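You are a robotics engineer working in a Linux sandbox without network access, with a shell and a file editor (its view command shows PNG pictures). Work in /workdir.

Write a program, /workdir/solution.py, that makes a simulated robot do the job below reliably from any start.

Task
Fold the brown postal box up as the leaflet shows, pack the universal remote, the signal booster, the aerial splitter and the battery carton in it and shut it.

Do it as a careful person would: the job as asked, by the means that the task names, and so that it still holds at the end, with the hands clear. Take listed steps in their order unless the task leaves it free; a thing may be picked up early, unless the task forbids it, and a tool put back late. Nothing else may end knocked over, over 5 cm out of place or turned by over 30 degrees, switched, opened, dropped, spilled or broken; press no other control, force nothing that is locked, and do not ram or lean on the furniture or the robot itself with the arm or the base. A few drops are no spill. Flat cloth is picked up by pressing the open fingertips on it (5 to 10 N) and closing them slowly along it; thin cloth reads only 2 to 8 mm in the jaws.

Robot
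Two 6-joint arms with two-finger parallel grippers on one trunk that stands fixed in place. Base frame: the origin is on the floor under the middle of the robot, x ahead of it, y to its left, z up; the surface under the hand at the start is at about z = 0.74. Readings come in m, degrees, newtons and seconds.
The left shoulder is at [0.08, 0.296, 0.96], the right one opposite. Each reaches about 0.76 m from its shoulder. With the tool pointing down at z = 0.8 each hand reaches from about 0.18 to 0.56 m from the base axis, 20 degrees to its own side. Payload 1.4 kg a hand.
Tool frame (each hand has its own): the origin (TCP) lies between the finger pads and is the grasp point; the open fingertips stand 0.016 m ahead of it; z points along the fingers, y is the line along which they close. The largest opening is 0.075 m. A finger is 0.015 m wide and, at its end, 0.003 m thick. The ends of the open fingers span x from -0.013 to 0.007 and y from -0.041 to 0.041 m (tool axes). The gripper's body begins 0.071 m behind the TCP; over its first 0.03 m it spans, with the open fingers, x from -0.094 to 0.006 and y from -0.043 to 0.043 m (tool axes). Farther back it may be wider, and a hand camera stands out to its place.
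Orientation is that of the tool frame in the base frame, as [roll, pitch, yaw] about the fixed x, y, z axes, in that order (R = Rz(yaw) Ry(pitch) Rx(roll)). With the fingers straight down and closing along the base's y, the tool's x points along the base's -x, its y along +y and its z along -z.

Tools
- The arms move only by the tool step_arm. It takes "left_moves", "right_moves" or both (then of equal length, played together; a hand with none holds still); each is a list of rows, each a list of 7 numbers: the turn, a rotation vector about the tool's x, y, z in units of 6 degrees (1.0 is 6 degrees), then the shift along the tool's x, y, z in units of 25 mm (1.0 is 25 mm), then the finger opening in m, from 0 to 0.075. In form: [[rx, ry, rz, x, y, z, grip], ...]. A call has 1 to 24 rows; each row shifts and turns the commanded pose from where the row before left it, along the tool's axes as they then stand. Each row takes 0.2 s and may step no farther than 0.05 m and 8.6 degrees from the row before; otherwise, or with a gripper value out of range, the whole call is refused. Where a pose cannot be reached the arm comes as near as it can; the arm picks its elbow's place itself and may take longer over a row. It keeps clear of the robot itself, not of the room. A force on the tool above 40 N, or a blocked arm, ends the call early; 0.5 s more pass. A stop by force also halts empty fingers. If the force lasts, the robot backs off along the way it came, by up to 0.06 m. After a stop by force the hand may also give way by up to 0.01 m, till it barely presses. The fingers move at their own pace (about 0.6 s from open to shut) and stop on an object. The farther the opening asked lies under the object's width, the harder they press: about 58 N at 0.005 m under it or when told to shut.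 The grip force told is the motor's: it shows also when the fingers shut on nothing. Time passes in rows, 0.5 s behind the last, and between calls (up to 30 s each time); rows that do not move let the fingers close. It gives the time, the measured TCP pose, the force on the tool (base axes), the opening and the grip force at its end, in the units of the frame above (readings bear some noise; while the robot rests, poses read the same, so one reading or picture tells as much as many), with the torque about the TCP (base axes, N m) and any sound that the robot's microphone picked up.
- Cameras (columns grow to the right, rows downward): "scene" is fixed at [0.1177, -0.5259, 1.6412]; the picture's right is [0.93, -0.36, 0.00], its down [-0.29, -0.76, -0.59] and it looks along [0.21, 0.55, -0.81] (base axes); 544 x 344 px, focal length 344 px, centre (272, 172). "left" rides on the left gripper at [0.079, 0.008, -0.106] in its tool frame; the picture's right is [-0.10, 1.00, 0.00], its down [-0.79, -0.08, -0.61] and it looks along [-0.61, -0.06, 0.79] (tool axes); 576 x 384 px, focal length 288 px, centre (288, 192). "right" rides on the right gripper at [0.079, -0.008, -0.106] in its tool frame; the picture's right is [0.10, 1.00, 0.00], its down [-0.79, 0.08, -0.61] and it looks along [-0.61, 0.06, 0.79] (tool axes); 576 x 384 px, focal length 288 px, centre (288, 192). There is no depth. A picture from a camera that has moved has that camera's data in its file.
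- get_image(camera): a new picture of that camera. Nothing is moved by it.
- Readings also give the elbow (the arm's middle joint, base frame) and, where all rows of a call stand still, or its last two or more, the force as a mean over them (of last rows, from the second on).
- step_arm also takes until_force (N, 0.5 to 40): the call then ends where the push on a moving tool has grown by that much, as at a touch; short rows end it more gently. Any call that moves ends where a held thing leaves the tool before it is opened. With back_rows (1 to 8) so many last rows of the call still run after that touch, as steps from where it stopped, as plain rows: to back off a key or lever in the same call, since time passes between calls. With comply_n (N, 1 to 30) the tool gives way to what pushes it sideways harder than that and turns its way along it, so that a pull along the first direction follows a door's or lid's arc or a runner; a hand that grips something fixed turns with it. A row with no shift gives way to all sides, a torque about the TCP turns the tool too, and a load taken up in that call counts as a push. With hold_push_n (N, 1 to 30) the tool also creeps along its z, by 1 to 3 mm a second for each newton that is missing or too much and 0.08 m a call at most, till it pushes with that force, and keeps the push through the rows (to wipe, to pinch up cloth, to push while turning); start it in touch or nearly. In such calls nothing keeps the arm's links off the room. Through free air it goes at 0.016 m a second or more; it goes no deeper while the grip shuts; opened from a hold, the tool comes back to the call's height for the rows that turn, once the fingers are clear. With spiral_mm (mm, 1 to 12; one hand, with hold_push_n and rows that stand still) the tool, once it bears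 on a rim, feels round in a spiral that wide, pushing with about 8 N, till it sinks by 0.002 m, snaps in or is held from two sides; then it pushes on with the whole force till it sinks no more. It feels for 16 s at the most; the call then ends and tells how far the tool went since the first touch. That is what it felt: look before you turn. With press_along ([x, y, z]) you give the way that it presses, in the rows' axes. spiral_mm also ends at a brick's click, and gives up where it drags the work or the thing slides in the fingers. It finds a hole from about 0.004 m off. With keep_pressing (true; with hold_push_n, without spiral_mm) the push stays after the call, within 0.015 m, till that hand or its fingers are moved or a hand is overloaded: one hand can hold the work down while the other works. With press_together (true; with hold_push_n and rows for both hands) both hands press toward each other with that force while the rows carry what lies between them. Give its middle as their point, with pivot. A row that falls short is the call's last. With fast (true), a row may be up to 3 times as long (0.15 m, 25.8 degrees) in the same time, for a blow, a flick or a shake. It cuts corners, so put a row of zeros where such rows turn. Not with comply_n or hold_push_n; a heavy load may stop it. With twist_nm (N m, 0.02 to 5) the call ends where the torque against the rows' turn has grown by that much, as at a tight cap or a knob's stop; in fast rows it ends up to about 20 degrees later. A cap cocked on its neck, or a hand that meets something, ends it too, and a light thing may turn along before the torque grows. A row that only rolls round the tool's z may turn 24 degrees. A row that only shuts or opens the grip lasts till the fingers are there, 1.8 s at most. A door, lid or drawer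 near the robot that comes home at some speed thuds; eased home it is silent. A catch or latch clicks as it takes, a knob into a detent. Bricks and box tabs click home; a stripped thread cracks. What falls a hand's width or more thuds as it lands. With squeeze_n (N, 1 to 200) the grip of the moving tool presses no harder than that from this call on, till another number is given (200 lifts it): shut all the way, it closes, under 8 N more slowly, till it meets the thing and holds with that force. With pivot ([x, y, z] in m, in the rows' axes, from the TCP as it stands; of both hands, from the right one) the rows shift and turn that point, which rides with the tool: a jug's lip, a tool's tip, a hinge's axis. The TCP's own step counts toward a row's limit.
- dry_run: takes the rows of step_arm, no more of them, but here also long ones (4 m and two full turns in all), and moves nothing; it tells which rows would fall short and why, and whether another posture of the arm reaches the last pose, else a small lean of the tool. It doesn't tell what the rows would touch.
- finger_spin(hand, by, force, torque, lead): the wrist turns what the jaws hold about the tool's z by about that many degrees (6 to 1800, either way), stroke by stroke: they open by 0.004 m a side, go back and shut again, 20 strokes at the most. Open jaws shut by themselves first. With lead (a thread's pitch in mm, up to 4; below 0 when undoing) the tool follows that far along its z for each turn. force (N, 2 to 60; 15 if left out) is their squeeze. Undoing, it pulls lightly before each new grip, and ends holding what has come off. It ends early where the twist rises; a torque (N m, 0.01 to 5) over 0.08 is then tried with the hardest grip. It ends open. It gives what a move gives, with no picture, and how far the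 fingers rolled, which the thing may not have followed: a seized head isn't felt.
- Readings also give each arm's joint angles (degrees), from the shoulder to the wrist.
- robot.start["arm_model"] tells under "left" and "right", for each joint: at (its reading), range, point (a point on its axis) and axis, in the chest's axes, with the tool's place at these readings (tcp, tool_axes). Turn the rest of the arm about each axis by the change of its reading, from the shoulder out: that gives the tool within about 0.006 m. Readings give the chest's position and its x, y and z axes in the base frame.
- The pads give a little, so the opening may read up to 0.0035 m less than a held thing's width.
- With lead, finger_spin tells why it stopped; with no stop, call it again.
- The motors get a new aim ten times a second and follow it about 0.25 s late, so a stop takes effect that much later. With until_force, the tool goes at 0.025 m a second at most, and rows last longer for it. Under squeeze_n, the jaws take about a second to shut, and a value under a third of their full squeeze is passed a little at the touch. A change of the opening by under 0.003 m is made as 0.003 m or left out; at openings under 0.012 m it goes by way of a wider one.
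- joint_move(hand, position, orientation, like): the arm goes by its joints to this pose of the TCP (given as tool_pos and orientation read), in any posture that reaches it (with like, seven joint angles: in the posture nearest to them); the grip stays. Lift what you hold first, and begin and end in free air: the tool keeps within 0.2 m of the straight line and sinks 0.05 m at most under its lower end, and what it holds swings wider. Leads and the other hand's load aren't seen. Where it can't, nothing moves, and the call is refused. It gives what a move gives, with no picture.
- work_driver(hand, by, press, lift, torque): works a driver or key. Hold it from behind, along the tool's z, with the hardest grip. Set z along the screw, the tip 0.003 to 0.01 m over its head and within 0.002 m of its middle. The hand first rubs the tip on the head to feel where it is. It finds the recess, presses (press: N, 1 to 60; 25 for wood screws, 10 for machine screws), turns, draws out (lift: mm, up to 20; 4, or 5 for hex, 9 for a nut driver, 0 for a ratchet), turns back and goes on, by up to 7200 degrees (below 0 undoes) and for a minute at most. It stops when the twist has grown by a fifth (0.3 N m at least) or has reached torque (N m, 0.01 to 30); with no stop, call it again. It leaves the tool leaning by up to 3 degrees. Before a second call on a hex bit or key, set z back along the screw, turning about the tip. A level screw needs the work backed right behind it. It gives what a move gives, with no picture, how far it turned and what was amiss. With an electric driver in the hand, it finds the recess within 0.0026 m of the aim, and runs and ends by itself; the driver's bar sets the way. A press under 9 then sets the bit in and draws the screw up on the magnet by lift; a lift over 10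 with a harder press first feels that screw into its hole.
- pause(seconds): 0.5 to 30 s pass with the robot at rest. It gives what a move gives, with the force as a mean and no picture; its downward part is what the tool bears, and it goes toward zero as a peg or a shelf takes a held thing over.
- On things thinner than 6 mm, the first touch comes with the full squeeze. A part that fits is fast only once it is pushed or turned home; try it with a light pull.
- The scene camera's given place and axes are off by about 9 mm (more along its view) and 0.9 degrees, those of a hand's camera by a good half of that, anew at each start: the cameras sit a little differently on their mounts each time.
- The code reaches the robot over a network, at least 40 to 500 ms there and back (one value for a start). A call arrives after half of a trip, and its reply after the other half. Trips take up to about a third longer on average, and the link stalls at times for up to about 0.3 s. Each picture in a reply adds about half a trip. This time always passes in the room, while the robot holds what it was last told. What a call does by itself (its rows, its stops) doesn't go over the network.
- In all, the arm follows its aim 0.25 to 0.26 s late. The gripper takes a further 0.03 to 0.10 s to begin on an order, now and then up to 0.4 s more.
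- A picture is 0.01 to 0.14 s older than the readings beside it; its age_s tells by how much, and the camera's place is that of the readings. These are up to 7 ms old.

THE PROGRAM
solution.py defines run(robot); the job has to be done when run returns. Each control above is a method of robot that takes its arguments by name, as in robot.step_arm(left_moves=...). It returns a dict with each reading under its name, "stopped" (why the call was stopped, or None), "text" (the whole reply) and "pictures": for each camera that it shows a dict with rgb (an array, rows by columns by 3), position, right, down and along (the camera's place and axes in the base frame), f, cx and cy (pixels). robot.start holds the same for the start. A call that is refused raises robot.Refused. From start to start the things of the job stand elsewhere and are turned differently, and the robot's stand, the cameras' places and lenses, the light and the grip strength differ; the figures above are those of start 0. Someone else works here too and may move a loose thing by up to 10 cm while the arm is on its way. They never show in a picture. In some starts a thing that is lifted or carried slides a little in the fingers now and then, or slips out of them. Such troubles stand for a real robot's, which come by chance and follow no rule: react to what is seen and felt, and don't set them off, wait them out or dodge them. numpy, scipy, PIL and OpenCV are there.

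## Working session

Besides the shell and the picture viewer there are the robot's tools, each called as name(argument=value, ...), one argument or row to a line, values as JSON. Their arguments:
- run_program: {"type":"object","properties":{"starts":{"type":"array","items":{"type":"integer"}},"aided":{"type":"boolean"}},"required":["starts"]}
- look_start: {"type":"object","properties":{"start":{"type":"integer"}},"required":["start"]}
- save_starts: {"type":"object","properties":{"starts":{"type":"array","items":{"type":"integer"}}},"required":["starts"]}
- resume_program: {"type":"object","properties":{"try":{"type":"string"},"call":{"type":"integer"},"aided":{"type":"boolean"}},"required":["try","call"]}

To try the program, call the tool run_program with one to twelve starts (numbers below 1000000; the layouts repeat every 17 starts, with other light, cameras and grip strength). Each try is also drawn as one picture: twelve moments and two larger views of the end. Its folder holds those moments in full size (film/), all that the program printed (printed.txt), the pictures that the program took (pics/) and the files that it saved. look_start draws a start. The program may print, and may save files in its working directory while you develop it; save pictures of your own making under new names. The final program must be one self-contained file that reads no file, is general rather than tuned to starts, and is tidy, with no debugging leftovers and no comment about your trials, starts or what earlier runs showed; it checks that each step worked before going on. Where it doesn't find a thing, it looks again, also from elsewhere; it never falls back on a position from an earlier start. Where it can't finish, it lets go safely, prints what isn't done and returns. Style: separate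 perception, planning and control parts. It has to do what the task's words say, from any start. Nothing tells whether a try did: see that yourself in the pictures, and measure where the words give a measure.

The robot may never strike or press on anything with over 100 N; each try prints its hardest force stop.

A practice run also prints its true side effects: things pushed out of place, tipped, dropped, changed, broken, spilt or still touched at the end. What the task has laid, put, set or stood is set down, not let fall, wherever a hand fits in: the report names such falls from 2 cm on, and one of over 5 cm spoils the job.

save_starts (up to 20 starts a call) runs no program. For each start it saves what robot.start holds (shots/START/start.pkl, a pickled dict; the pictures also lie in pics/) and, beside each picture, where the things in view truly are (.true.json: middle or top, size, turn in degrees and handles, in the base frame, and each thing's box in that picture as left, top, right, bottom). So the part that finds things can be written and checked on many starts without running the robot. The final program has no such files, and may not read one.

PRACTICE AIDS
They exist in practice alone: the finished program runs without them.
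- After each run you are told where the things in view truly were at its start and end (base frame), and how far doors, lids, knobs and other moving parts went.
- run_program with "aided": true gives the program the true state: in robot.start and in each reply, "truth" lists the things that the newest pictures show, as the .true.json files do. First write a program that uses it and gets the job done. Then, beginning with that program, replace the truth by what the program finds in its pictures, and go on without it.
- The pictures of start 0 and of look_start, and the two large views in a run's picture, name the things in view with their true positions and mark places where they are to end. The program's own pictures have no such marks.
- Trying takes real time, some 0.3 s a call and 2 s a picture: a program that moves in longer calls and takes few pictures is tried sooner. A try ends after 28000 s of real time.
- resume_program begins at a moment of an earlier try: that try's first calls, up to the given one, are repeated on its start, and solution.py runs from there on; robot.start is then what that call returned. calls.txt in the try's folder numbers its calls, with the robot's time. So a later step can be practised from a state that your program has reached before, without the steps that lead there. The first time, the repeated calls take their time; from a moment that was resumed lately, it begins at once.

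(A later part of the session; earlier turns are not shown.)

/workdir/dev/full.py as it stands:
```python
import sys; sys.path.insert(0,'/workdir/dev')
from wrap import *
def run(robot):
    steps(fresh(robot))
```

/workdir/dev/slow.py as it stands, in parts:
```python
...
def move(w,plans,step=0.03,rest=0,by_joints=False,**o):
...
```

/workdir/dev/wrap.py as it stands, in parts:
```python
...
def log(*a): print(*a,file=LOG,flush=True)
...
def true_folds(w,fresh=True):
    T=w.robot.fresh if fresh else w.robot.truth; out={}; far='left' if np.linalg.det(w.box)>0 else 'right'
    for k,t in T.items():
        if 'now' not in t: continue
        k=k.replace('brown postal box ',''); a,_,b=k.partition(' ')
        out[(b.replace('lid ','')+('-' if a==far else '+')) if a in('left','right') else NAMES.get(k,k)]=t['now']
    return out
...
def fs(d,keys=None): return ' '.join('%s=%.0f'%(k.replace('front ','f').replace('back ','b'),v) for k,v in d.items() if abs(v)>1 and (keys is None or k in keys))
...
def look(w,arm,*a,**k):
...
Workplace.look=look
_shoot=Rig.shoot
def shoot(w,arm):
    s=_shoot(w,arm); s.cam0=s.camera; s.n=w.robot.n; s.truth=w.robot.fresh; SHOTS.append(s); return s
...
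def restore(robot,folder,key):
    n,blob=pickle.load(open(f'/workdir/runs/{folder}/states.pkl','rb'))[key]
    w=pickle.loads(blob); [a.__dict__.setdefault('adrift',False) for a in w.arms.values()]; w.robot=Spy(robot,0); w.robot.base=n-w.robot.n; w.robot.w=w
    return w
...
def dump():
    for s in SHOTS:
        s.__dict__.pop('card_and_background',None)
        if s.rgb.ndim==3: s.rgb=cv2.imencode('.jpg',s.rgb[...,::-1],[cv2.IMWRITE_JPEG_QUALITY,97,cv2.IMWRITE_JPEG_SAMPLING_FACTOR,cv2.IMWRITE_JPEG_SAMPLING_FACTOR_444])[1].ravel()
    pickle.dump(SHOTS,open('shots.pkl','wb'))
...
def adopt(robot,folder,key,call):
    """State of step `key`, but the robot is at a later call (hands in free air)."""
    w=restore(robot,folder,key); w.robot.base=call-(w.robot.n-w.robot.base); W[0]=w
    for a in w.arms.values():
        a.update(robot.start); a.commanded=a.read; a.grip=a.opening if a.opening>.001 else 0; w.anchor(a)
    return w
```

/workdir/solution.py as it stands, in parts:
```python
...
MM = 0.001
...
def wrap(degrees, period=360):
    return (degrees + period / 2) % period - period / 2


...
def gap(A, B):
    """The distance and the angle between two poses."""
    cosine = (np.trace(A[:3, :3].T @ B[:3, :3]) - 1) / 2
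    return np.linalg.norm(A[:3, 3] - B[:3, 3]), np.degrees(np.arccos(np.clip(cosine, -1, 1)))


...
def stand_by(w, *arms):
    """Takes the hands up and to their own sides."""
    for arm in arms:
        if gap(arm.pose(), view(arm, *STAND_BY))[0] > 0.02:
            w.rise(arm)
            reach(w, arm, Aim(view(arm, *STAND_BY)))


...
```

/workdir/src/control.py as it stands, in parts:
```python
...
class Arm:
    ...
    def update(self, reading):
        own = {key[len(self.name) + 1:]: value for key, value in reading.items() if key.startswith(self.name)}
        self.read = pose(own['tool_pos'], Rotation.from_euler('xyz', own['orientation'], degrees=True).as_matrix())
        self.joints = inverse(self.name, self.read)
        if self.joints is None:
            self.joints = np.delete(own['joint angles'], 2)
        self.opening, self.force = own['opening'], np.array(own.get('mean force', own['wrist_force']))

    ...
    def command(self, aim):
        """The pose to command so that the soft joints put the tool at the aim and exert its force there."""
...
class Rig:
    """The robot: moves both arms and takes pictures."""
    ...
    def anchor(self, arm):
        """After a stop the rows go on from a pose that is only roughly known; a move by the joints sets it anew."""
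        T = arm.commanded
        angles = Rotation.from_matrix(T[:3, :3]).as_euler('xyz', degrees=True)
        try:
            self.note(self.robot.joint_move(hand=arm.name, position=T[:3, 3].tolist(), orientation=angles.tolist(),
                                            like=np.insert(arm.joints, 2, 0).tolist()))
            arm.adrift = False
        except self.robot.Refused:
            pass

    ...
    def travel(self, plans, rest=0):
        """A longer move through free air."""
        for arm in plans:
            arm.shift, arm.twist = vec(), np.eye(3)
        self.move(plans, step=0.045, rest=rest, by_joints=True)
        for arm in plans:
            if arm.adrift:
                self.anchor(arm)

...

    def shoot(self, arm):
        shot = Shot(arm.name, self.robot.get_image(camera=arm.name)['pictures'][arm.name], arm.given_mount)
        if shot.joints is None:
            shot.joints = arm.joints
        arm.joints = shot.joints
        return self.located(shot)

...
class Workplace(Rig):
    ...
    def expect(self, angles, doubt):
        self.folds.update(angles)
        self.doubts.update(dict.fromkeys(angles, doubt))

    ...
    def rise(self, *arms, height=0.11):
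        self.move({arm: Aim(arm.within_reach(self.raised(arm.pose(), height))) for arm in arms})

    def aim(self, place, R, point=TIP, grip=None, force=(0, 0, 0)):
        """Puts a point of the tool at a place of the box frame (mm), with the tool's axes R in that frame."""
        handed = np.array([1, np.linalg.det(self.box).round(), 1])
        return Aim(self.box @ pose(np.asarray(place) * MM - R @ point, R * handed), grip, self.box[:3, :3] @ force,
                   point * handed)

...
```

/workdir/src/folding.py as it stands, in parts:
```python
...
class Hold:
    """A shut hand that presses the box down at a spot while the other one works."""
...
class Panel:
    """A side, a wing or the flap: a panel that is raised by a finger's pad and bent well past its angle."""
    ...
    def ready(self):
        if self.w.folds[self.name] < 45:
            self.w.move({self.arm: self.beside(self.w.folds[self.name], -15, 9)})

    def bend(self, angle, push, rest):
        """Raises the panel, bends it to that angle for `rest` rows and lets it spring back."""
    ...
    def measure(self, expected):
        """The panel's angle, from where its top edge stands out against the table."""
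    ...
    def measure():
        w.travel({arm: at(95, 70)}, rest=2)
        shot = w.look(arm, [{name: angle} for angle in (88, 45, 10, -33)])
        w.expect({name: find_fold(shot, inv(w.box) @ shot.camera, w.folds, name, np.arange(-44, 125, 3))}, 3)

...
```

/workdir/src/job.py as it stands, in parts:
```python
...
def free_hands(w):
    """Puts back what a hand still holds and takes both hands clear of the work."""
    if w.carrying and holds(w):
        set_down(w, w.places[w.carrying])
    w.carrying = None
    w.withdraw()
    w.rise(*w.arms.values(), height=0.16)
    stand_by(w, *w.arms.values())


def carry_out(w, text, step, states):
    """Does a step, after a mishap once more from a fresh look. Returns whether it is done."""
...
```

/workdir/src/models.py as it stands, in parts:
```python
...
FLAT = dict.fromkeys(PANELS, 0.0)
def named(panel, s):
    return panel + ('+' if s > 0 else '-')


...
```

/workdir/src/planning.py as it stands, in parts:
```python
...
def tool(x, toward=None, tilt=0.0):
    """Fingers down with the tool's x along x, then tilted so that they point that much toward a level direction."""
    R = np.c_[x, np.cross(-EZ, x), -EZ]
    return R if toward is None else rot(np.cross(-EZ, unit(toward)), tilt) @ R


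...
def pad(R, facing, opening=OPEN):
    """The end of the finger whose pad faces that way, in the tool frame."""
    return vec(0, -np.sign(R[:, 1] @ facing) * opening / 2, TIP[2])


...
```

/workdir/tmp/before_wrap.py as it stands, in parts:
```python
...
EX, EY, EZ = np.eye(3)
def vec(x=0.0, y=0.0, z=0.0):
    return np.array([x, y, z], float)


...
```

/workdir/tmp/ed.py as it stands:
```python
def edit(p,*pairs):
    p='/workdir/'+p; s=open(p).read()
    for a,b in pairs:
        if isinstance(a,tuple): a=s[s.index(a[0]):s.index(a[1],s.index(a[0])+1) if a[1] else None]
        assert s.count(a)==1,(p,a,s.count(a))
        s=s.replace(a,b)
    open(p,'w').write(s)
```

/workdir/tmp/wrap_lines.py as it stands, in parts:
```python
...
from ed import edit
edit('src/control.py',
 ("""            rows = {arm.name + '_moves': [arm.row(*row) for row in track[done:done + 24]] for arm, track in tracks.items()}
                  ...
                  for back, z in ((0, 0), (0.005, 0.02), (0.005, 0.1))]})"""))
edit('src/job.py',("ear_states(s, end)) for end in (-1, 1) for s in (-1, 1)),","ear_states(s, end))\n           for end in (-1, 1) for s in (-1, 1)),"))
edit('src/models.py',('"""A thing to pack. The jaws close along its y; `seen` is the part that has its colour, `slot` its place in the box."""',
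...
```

```bash
cd /workdir; cat runs/132_start251/printed.txt; ls runs/132_start251; cat runs/138_start251/printed.txt; cat src/geometry.py; sed -n 1,146p src/models.py
```

```text
raising the far side: the battery carton slipped out of the fingers
raising the far side: the side- does not stay up
raising the far side: the side- does not stay up
raising the far side: the side- does not stay up
raising the far side: the side- does not stay up
Not done: raising the far side; raising the near side; folding an ear in; folding an ear in; folding an ear in; folding an ear in; squaring the sides; folding and locking the front wall; raising the back wall; laying the lid down; folding the lid's near wing; folding the lid's far wing; folding the lid's flap; packing the universal remote; packing the battery carton; packing the signal booster; packing the aerial splitter; shutting the lid
calls.txt
film
film.png
pics
printed.txt
solution.py
26 10 gap 14.0 mm 3.1 deg [ 0.8 -1.7 10.3]
26 16 gap 23.3 mm 5.1 deg [-2.8  0.4 18.6]
26 20 gap 29.1 mm 6.4 deg [-0.3 -0.2 22.5]
26 23 gap 32.9 mm 7.5 deg [-1.8 -0.3 24.5]
26 25 gap 34.6 mm 8.0 deg [-1.1  0.  26.2]
26 27 gap 37.1 mm 8.6 deg [ 0.5 -0.2 26.8]
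26 29 gap 39.5 mm 9.0 deg [-0.7 -0.7 27.4]
26 31 gap 41.2 mm 9.5 deg [-2.  -0.5 27.2]
26 33 gap 43.4 mm 10.3 deg [ 0.9 -0.8 26.9]
26 35 gap 46.2 mm 10.7 deg [-0.3  1.1 30.3]
26 37 gap 48.9 mm 11.4 deg [-1.6  1.5 33.7]
free gap 3.8 mm 0.8 deg
45 10 gap 22.0 mm 4.9 deg [-0.9 -0.2  9.1]
45 16 gap 35.0 mm 8.0 deg [-0.6 -0.7 17.4]
45 20 gap 43.1 mm 9.9 deg [-2.1 -0.4 21.7]
45 23 gap 49.6 mm 11.4 deg [-1.9  0.1 23.8]
45 25 gap 52.4 mm 12.3 deg [-2.6  1.2 24.8]
45 27 gap 56.1 mm 13.4 deg [-0.4 -0.7 26. ]
45 29 gap 60.1 mm 14.3 deg [ 1.5 -1.  25. ]
45 31 gap 64.5 mm 15.2 deg [ 1.4 -0.4 24.2]
45 33 gap 67.6 mm 16.1 deg [ 1.5 -0.2 26.2]
45 35 gap 72.1 mm 17.1 deg [ 5.1 -0.8 25.3]
stopped in row 2 (left hand): the force on the tool passed its limit at 40 N (the readings are from after the stop); the commanded pose is now the measured one
free gap 11.6 mm 2.1 deg
import re
from functools import cached_property, partial
from itertools import product

import cv2
import numpy as np
from scipy import ndimage
from scipy.spatial.transform import Rotation

# ======================================================================================================================
# Geometry
# ======================================================================================================================

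MM = 0.001
EX, EY, EZ = np.eye(3)


def vec(x=0.0, y=0.0, z=0.0):
    return np.array([x, y, z], float)


def unit(v):
    return np.asarray(v, float) / np.linalg.norm(v)


def cos_sin(degrees):
    return np.cos(np.radians(degrees)), np.sin(np.radians(degrees))


def wrap(degrees, period=360):
    return (degrees + period / 2) % period - period / 2


def heading(v):
    return np.degrees(np.arctan2(v[1], v[0]))


def exp_rot(degrees):
    return cv2.Rodrigues(np.radians(np.asarray(degrees, float)))[0]


def log_rot(R):
    return Rotation.from_matrix(R).as_rotvec(degrees=True)


def rot(axis, degrees):
    return exp_rot(np.asarray(axis, float) * degrees)


def pose(p, R):
    T = np.eye(4)
    T[:3, :3], T[:3, 3] = R, p
    return T


def inv(T):
    return pose(-T[:3, :3].T @ T[:3, 3], T[:3, :3].T)


def apply(T, points):
    return np.asarray(points, float) @ T[:3, :3].T + T[:3, 3]


def shifted(T, by):
    return pose(T[:3, 3] + by, T[:3, :3])


def blend(A, B, t):
    return pose(A[:3, 3] + t * (B[:3, 3] - A[:3, 3]), A[:3, :3] @ exp_rot(t * log_rot(A[:3, :3].T @ B[:3, :3])))


def gap(A, B):
    """The distance and the angle between two poses."""
    cosine = (np.trace(A[:3, :3].T @ B[:3, :3]) - 1) / 2
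    return np.linalg.norm(A[:3, 3] - B[:3, 3]), np.degrees(np.arccos(np.clip(cosine, -1, 1)))


def within(outline, points):
    """Which of the points lie in the polygon."""
    a, b = outline, np.roll(outline, -1, 0)
    x, y = points[..., 0, None], points[..., 1, None]
    crosses = (a[:, 1] > y) != (b[:, 1] > y)
    at = a[:, 0] + (y - a[:, 1]) * (b[:, 0] - a[:, 0]) / np.where(a[:, 1] == b[:, 1], 1, b[:, 1] - a[:, 1])
    return (crosses & (x < at)).sum(-1) % 2 == 1


def least_squares(residuals, x, count, scale, rounds=3):
    """Gauss-Newton; outliers among the first `count` residuals lose their weight. Returns x and its covariance."""
    for _ in range(rounds):
        r = residuals(x)
        J = np.stack([(residuals(x + 1e-3 * e) - r) / 1e-3 for e in np.eye(len(x))], 1)
        weight = np.ones(len(r))
        weight[:count] = 1 / (1 + (r[:count] / scale) ** 2)
        H = J.T @ (J * weight[:, None])
        x = x - np.linalg.solve(H, J.T @ (weight * r))
    return x, np.linalg.inv(H)
from geometry import *

# ======================================================================================================================
# Models of the arms, the box and the things to pack
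# ======================================================================================================================

TABLE = 0.74
SIDE = {'left': 1.0, 'right': -1.0}
UPPER_ARM, FOREARM, FOREARM_BEND, WRIST, HAND, HAND_OFFSET = 0.264, 0.2523, 13.76, 0.074, 0.167, 0.044
JOINT_LIMITS = np.array([[-148, 173], [-88, 118], [FOREARM_BEND + 15, 175], [-88, 88], [2, 178], [-118, 118]])
JOINT_STIFFNESS = np.array([300, 300, 300, 15, 15, 6.0])    # N m per radian
JOINT_GIVE = np.array([0, 1.2, 2.0, 5.0, 7.0, 8.0])         # degrees per m of the hand's lever
HAND_MASS_CENTRE = vec(-0.025, 0, -0.11)
OPEN = 0.075
TIP = vec(z=0.016)                                          # the end of the shut fingers in the tool frame


def shoulder(hand):
    return vec(0.06, 0.3 * SIDE[hand], 0.96)


def forward(hand, q):
    """The tool's pose for six joint angles."""
    s = SIDE[hand]
    base = rot(EZ, -s * q[0])
    wrist = base @ rot(EY, q[1] + q[2] + q[3])
    R = wrist @ rot(EX, -s * (q[4] - 90)) @ rot(EZ, -s * q[5])
    arm = 0.02 * EX + UPPER_ARM * rot(EY, q[1])[:, 2] + FOREARM * rot(EY, q[1] + q[2] - FOREARM_BEND)[:, 2]
    return pose(shoulder(hand) + base @ arm + WRIST * wrist[:, 2] + HAND * R[:, 2] + HAND_OFFSET * R[:, 0], R)


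def inverse(hand, T):
    """The elbow-up joint angles for a tool pose, or None where it is too far."""
    s, R = SIDE[hand], T[:3, :3]
    knuckle = T[:3, 3] - HAND * R[:, 2] - HAND_OFFSET * R[:, 0] - shoulder(hand)
    local = rot(EZ, -heading(knuckle)) @ R
    sideways = -np.degrees(np.arcsin(np.clip(local[1, 2], -1, 1)))
    pitch = np.degrees(np.arctan2(local[0, 2], local[2, 2])) % 360
    roll = heading(((rot(EY, pitch) @ rot(EX, sideways)).T @ local)[:, 0])
    up, out = knuckle[2] - WRIST * cos_sin(pitch)[0], np.hypot(*knuckle[:2]) - 0.02 - WRIST * cos_sin(pitch)[1]
    cosine = (out ** 2 + up ** 2 - UPPER_ARM ** 2 - FOREARM ** 2) / (2 * UPPER_ARM * FOREARM)
    if abs(cosine) > 1:
        return None
    bend = np.degrees(np.arccos(cosine))
    lean = heading((up, out)) - heading((UPPER_ARM + FOREARM * cosine, FOREARM * cos_sin(bend)[1]))
    elbow = bend + FOREARM_BEND
    return np.array([-s * heading(knuckle), lean, elbow, pitch - lean - elbow, 90 - s * sideways, -s * roll])


def joint_margin(hand, T):
    """How many degrees the joints stay from their limits at this pose."""
    q = inverse(hand, T)
    return -99.0 if q is None else min((q - JOINT_LIMITS[:, 0]).min(), (JOINT_LIMITS[:, 1] - q).min())


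def jacobian(hand, q):
    T = forward(hand, q)
    moved = [forward(hand, q + 1e-3 * e) for e in np.eye(6)]
    return np.array([np.r_[U[:3, 3] - T[:3, 3], np.radians(log_rot(U[:3, :3] @ T[:3, :3].T))]
                     for U in moved]).T / np.radians(1e-3)


def sag(hand, q):
    """By how many degrees the hand's weight bends each joint beyond its reading."""
    return JOINT_GIVE * (jacobian(hand, q).T @ np.r_[-EZ, np.cross(forward(hand, q)[:3, :3] @ HAND_MASS_CENTRE, -EZ)])


# The box frame has its origin under the middle of the floor, y toward the lid and x toward the robot, so it is
# left-handed where the lid lies to the robot's left. Places in it are given in mm. Panels marked + are the near ones.
CARD = 3.0


def blank_panels():
    """name: (parent, a point of its crease, the crease's axis, outline) on the flat blank, in m."""
    def both(half):
        return half + [(-x, y) for x, y in reversed(half)]

    panels = {
        'floor': (None, (0, 0), EX, both([(103, -81.7), (103, 81.6)])),
        'front': ('floor', (0, -81.7), -EX, both([(103, -130.7), (103, -81.7)])),
        'rim': ('front', (0, -130.7), -EX, both([(99, -137.5), (99, -130.7)])),
        'inner': ('rim', (0, -137.5), -EX,
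                  both([(39, -185.3), (41, -188.3), (71, -188.3), (73, -185.3), (96.1, -185.3), (98.9, -137.5)])),
        'back': ('floor', (0, 81.6), EX, both([(103, 81.6), (103, 130.6)])),
        'lid': ('back', (0, 130.6), EX, both([(96.8, 130.6), (96.8, 283.5)])),
        'flap': ('lid', (0, 283.5), EX, both([(92.7, 283.5), (80.8, 325)])),
    }
    for s, tag in ((1, '+'), (-1, '-')):
        for name, parent, (x, y), axis, outline in (
                ('side', 'floor', (101.5, 0), -s * EY, [(101.5, -78.3), (150.8, -78.3), (150.8, 78.3), (101.5, 78.3)]),
                ('front ear', 'side' + tag, (0, -78.3), -EX,
                 [(104, -139), (138.6, -139), (148.8, -118.7), (148.8, -78.3), (104, -78.3)]),
                ('back ear', 'side' + tag, (0, 78.3), EX,
                 [(104, 78.3), (149, 78.3), (149, 114.6), (138.9, 134.8), (104, 134.7)]),
                ('wing', 'lid', (96.8, 0), -s * EY,
                 [(96.8, 136), (112.6, 142.6), (125.5, 157.7), (138.4, 181.7), (138.4, 261.5), (96.8, 278.2)])):
            panels[name + tag] = (parent, (s * x, y), axis, [(s * u, v) for u, v in outline][::s])
    return {name: (parent, vec(*crease, CARD / 2) * MM, axis, np.array(outline) * MM)
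            for name, (parent, crease, axis, outline) in panels.items()}


PANELS = blank_panels()
FLAT = dict.fromkeys(PANELS, 0.0)


def named(panel, s):
    return panel + ('+' if s > 0 else '-')


def panel_poses(folds):
    """Where each panel's flat coordinates lie in the box frame, for the given fold angles."""
    poses = {}
    for name, (parent, crease, axis, _) in PANELS.items():
        R = rot(axis, folds[name])
        poses[name] = poses[parent] @ pose(crease - R @ crease, R) if parent else np.eye(4)
    return poses


def box_frame(x, y, lid_heading):
    """The box frame for the middle of the floor and the direction in which the lid lies."""
    toward_lid = rot(EZ, lid_heading)[:, 0]
    across = np.cross(toward_lid, EZ)
    return pose([x, y, TABLE], np.c_[across if across[0] < 0 else -across, toward_lid, EZ])


def block(x, y, low, high):
    return np.array([(i * x / 2, j * y / 2, z) for i in (-1, 1) for j in (-1, 1) for z in (low, high)]) * MM


def lying(x, y, yaw, level=TABLE):
    return pose([x, y, level], rot(EZ, yaw))


class Thing:
    """A thing to pack. The jaws close along its y; `seen` is the part with its colour, `slot` its place in the box."""

    def __init__(self, size, seen, squeeze, slot, nudge):
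        self.size, self.seen, self.squeeze, self.slot, self.nudge = vec(*size) * MM, block(*seen), squeeze, slot, nudge


THINGS = {
    'universal remote': Thing((140, 41, 19), (135, 40, 0, 18), 25, (0, -31), 0),
    'battery carton': Thing((31, 54, 16), (31, 54, 0, 16), 8, (18.5, 29), 0),
    'signal booster': Thing((92, 46, 22), (74, 46, 0, 22), 25, (-43, 29), -6),
    'aerial splitter': Thing((46, 48, 17), (20, 40, 16.5, 17), 25, (61, 25), 6),
}
```

```bash
cd /workdir; cat tmp/ed.py; cat > tmp/e139.py <<'EOF'
import sys; sys.path.insert(0,'tmp')
from ed import edit
edit('src/control.py',
('''        """After a stop the rows go on from a pose that is only roughly known; a move by the joints sets it anew."""
        T = arm.commanded
        angles = Rotation.from_matrix(T[:3, :3]).as_euler('xyz', degrees=True)
''','''        """Sets anew, by a move of the joints, the pose that the rows go on from. For a hand in free air.

        That pose is in doubt after a stop, and whenever the tool has come to rest far from where it was told to.
        """
        T = arm.commanded
        distance, angle = gap(T, arm.read)
        if not arm.adrift and distance < 0.016 and angle < 4:
            return
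        angles = Rotation.from_matrix(T[:3, :3]).as_euler('xyz', degrees=True)
'''),
('''        for arm in plans:
            if arm.adrift:
                self.anchor(arm)
''','''        for arm in plans:
            self.anchor(arm)
'''),
('''    def shoot(self, arm):
''','''    def shoot(self, arm):
        self.anchor(arm)
'''))
edit('src/job.py',
('''    w.rise(*w.arms.values(), height=0.16)
    stand_by(w, *w.arms.values())
''','''    w.rise(*w.arms.values(), height=0.16)
    for arm in w.arms.values():
        arm.adrift = True
    stand_by(w, *w.arms.values())
'''))
edit('dev/wrap.py',
('''_shoot=Rig.shoot
''','''_anchor=Rig.anchor
def anchor(w,arm):
    d,a=gap(arm.commanded,arm.read); who=[x.name for x in traceback.extract_stack()[:-1] if 'src/' in x.filename][-3:]
    log(f'  [{w.robot.n}] GAP {arm.name[0]} {d/MM:.1f} {a:.1f} {int(arm.adrift)}','/'.join(who)); _anchor(w,arm)
Rig.anchor=anchor
_shoot=Rig.shoot
'''),
("a.grip=a.opening if a.opening>.001 else 0; w.anchor(a)","a.grip=a.opening if a.opening>.001 else 0; a.adrift=True; w.anchor(a)"))
EOF
python tmp/e139.py; diff -r src backup/src_131 -x __pycache__; sed -i 's/"stand_by|/"stand_by|GAP|/' tmp/lg
cp dev/full.py solution.py
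```

```text
def edit(p,*pairs):
    p='/workdir/'+p; s=open(p).read()
    for a,b in pairs:
        if isinstance(a,tuple): a=s[s.index(a[0]):s.index(a[1],s.index(a[0])+1) if a[1] else None]
        assert s.count(a)==1,(p,a,s.count(a))
        s=s.replace(a,b)
    open(p,'w').write(s)
diff -r -x __pycache__ src/control.py backup/src_131/control.py
141,144c141
<         """Sets anew, by a move of the joints, the pose that the rows go on from. For a hand in free air.
< 
<         That pose is in doubt after a stop, and whenever the tool has come to rest far from where it was told to.
<         """
---
>         """After a stop the rows go on from a pose that is only roughly known; a move by the joints sets it anew."""
146,148d142
<         distance, angle = gap(T, arm.read)
<         if not arm.adrift and distance < 0.016 and angle < 4:
<             return
168c162,163
<             self.anchor(arm)
---
>             if arm.adrift:
>                 self.anchor(arm)
181d175
<         self.anchor(arm)
diff -r -x __pycache__ src/job.py backup/src_131/job.py
76,77d75
<     for arm in w.arms.values():
<         arm.adrift = True
```

```bash
cd /workdir; cat > solution.py <<'EOF'
import sys; sys.path.insert(0,'/workdir/dev')
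from wrap import *
def run(robot):
    w=restore(robot,'133_start251',2); w.robot.base=127-(w.robot.n-w.robot.base); W[0]=w
    for a in w.arms.values():
        a.update(robot.start); a.commanded=a.read; a.grip=0; a.adrift=False
    w.folds,w.doubts=dict(FLAT),dict(FLAT)
    arm=w.front_hand; s=-1; name='side-'
    side=Panel(w,name,arm,vec(s*101.5,-25),vec(-s),49.3,-EY)
    edge=side.hinge-side.inward*side.depth-side.along*7; inward,along,top,push=side.inward,side.along,24,29
    def at(roll, opening, grip, force, z=3, inset=72):
        R = tool(along, -inward, roll)
        return w.aim(edge + inward * inset + vec(z=z), R, pad(R, -inward, (opening + 3) * MM), grip * MM, vec(z=-force))
    span=63
    arm.commanded=arm.command(at(top,span-top**2/150,0,push,inset=72-(69-span)/2))
    print('gap as the program believes it',gap(arm.commanded,arm.read))
    w.move({arm: [at(top, 70, 75, push / 2, 3, 70), at(top, 75, 75, 0, 3, 70), at(top - 5, 75, 75, 0, 12, 68),
                  at(20, 75, 75, 0, 22, 70), at(28, 75, 75, 0, 20, 100)]}, rest=2, squeeze_n=200)
    print('gap after release',gap(arm.commanded,arm.read))
    w.expect({name: 0}, 5)
    w.look(arm, [{name: angle} for angle in (0, 12, 26)], slide=(0.008, 2.0))
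    print('gap after look',gap(arm.commanded,arm.read),w.folds[name])
    w.lid_hand.adrift=True; w.anchor(w.lid_hand)
    side.ready()
    with Hold(w, w.lid_hand, vec(10, 55)):
        side.bend(156,20,14)
        w.expect({named('front ear', s): -33, named('back ear', s): -33}, 8)
        print('side',side.measure(87),fs(true_folds(w)))
    dump()
EOF
```

```text
(no output)
```

resume_program(
  try="132_start251",
  call=127,
  aided=true,
)

```text
start 251: the program ran to its end; ended at 280 s after 19 calls; force stops 0; side effects: none; picture: runs/139_start251/film.png
truly, at the start (base frame, m): brown postal box middle [0.487, 0.007, 0.741], turned -171.0 degrees; universal remote middle [0.593, 0.29, 0.749], turned 134.0 degrees; brown postal box inside top [0.487, 0.005, 0.743], turned -171.0 degrees; signal booster middle [0.435, -0.37, 0.751], turned -108.0 degrees; aerial splitter middle [0.392, -0.464, 0.748], turned 79.0 degrees; battery carton middle [0.455, 0.29, 0.748], turned -10.0 degrees; brown postal box right front ear middle [0.346, 0.094, 0.741], turned to -0.0 degrees (shut 90.0, open 0.0); brown postal box right lid wing middle [0.404, -0.219, 0.741], turned to 0.0 degrees (shut 90.0, open 0.0); brown postal box right back ear middle [0.378, -0.117, 0.741], turned to 0.0 degrees (shut 90.0, open 0.0); brown postal box right side middle [0.362, -0.012, 0.741], turned to 0.0 degrees (shut 90.0, open 0.0); brown postal box front wall middle [0.471, 0.112, 0.741], turned to -0.0 degrees (shut 90.0, open 0.0); brown postal box wall top middle [0.467, 0.139, 0.741], turned to -0.0 degrees (shut 90.0, open 0.0); brown postal box inner wall middle [0.463, 0.166, 0.741], turned to -0.0 degrees (shut 90.0, open 0.0); brown postal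 box lid middle [0.518, -0.198, 0.741], turned to 0.0 degrees (shut 90.0, open 0.0); brown postal box back wall middle [0.503, -0.098, 0.741], turned to -0.0 degrees (shut 90.0, open 0.0); brown postal box lid flap middle [0.532, -0.294, 0.741], turned to 0.0 degrees (shut 90.0, open 0.0)
truly, at the end (base frame, m): brown postal box middle [0.351, 0.097, 0.741], turned -177.0 degrees; universal remote middle [0.534, 0.389, 0.749], turned 92.0 degrees; brown postal box inside top [0.351, 0.095, 0.743], turned -177.0 degrees; battery carton middle [0.391, 0.343, 0.748], turned 0.0 degrees; brown postal box left side middle [0.452, 0.102, 0.766], turned to 90.0 degrees (shut 90.0, open 0.0); brown postal box back wall middle [0.356, -0.01, 0.742], turned to -0.0 degrees (shut 90.0, open 0.0); brown postal box left front ear middle [0.465, 0.204, 0.766], turned to -37.5 degrees (shut 90.0, open 0.0); brown postal box front wall middle [0.345, 0.203, 0.742], turned to 0.0 degrees (shut 90.0, open 0.0); brown postal box left back ear middle [0.474, 0.003, 0.766], turned to -37.5 degrees (shut 90.0, open 0.0); brown postal box right back ear middle [0.23, -0.015, 0.742], turned to 0.0 degrees (shut 90.0, open 0.0); brown postal box lid middle [0.361, -0.11, 0.741], turned to -0.0 degrees (shut 90.0, open 0.0); brown postal box wall top middle [0.344, 0.231, 0.742], turned to -0.0 degrees (shut 90.0, open 0.0); brown postal box right side middle [0.225, 0.09, 0.742], turned to 0.0 degrees (shut 90.0, open 0.0); brown postal box inner wall middle [0.343, 0.258, 0.742], turned to -0.0 degrees (shut 90.0, open 0.0); brown postal box right lid wing middle [0.246, -0.119, 0.742], turned to 0.1 degrees (shut 90.0, open 0.0); brown postal box left lid wing middle [0.477, -0.108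, 0.742], turned to 0.1 degrees (shut 90.0, open 0.0)
truly, parts that move: brown postal box right front ear turns from 90 (shut) to 0 (open) degrees: -0 at the start, -0 to -0 on the way, -0 at the end; brown postal box right lid wing turns from 90 (shut) to 0 (open) degrees: 0 at the start, 0 to 0.1 on the way, 0.1 at the end; brown postal box right back ear turns from 90 (shut) to 0 (open) degrees: 0 at the start, 0 to 0 on the way, 0 at the end; brown postal box right side turns from 90 (shut) to 0 (open) degrees: 0 at the start, 0 to 0 on the way, 0 at the end; brown postal box front wall turns from 90 (shut) to 0 (open) degrees: -0 at the start, -0 to 0.1 on the way, 0 at the end; brown postal box wall top turns from 90 (shut) to 0 (open) degrees: -0 at the start, -0 to -0 on the way, -0 at the end; brown postal box inner wall turns from 90 (shut) to 0 (open) degrees: -0 at the start, -0 to -0 on the way, -0 at the end; brown postal box lid turns from 90 (shut) to 0 (open) degrees: 0 at the start, 0 to 0 on the way, -0 at the end
gap as the program believes it (np.float64(0.052249710473731226), np.float64(9.991526684114342))
gap after release (np.float64(0.0433187057102504), np.float64(9.851231841447383))
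gap after look (np.float64(0.007031472208319832), np.float64(2.1246678901474456)) 12.217460143236318
side 91.26971144054653 side-=90 fear-=-38 bear-=-38
```

```bash
cd /workdir; cp dev/full.py solution.py
```

```text
(no output)
```

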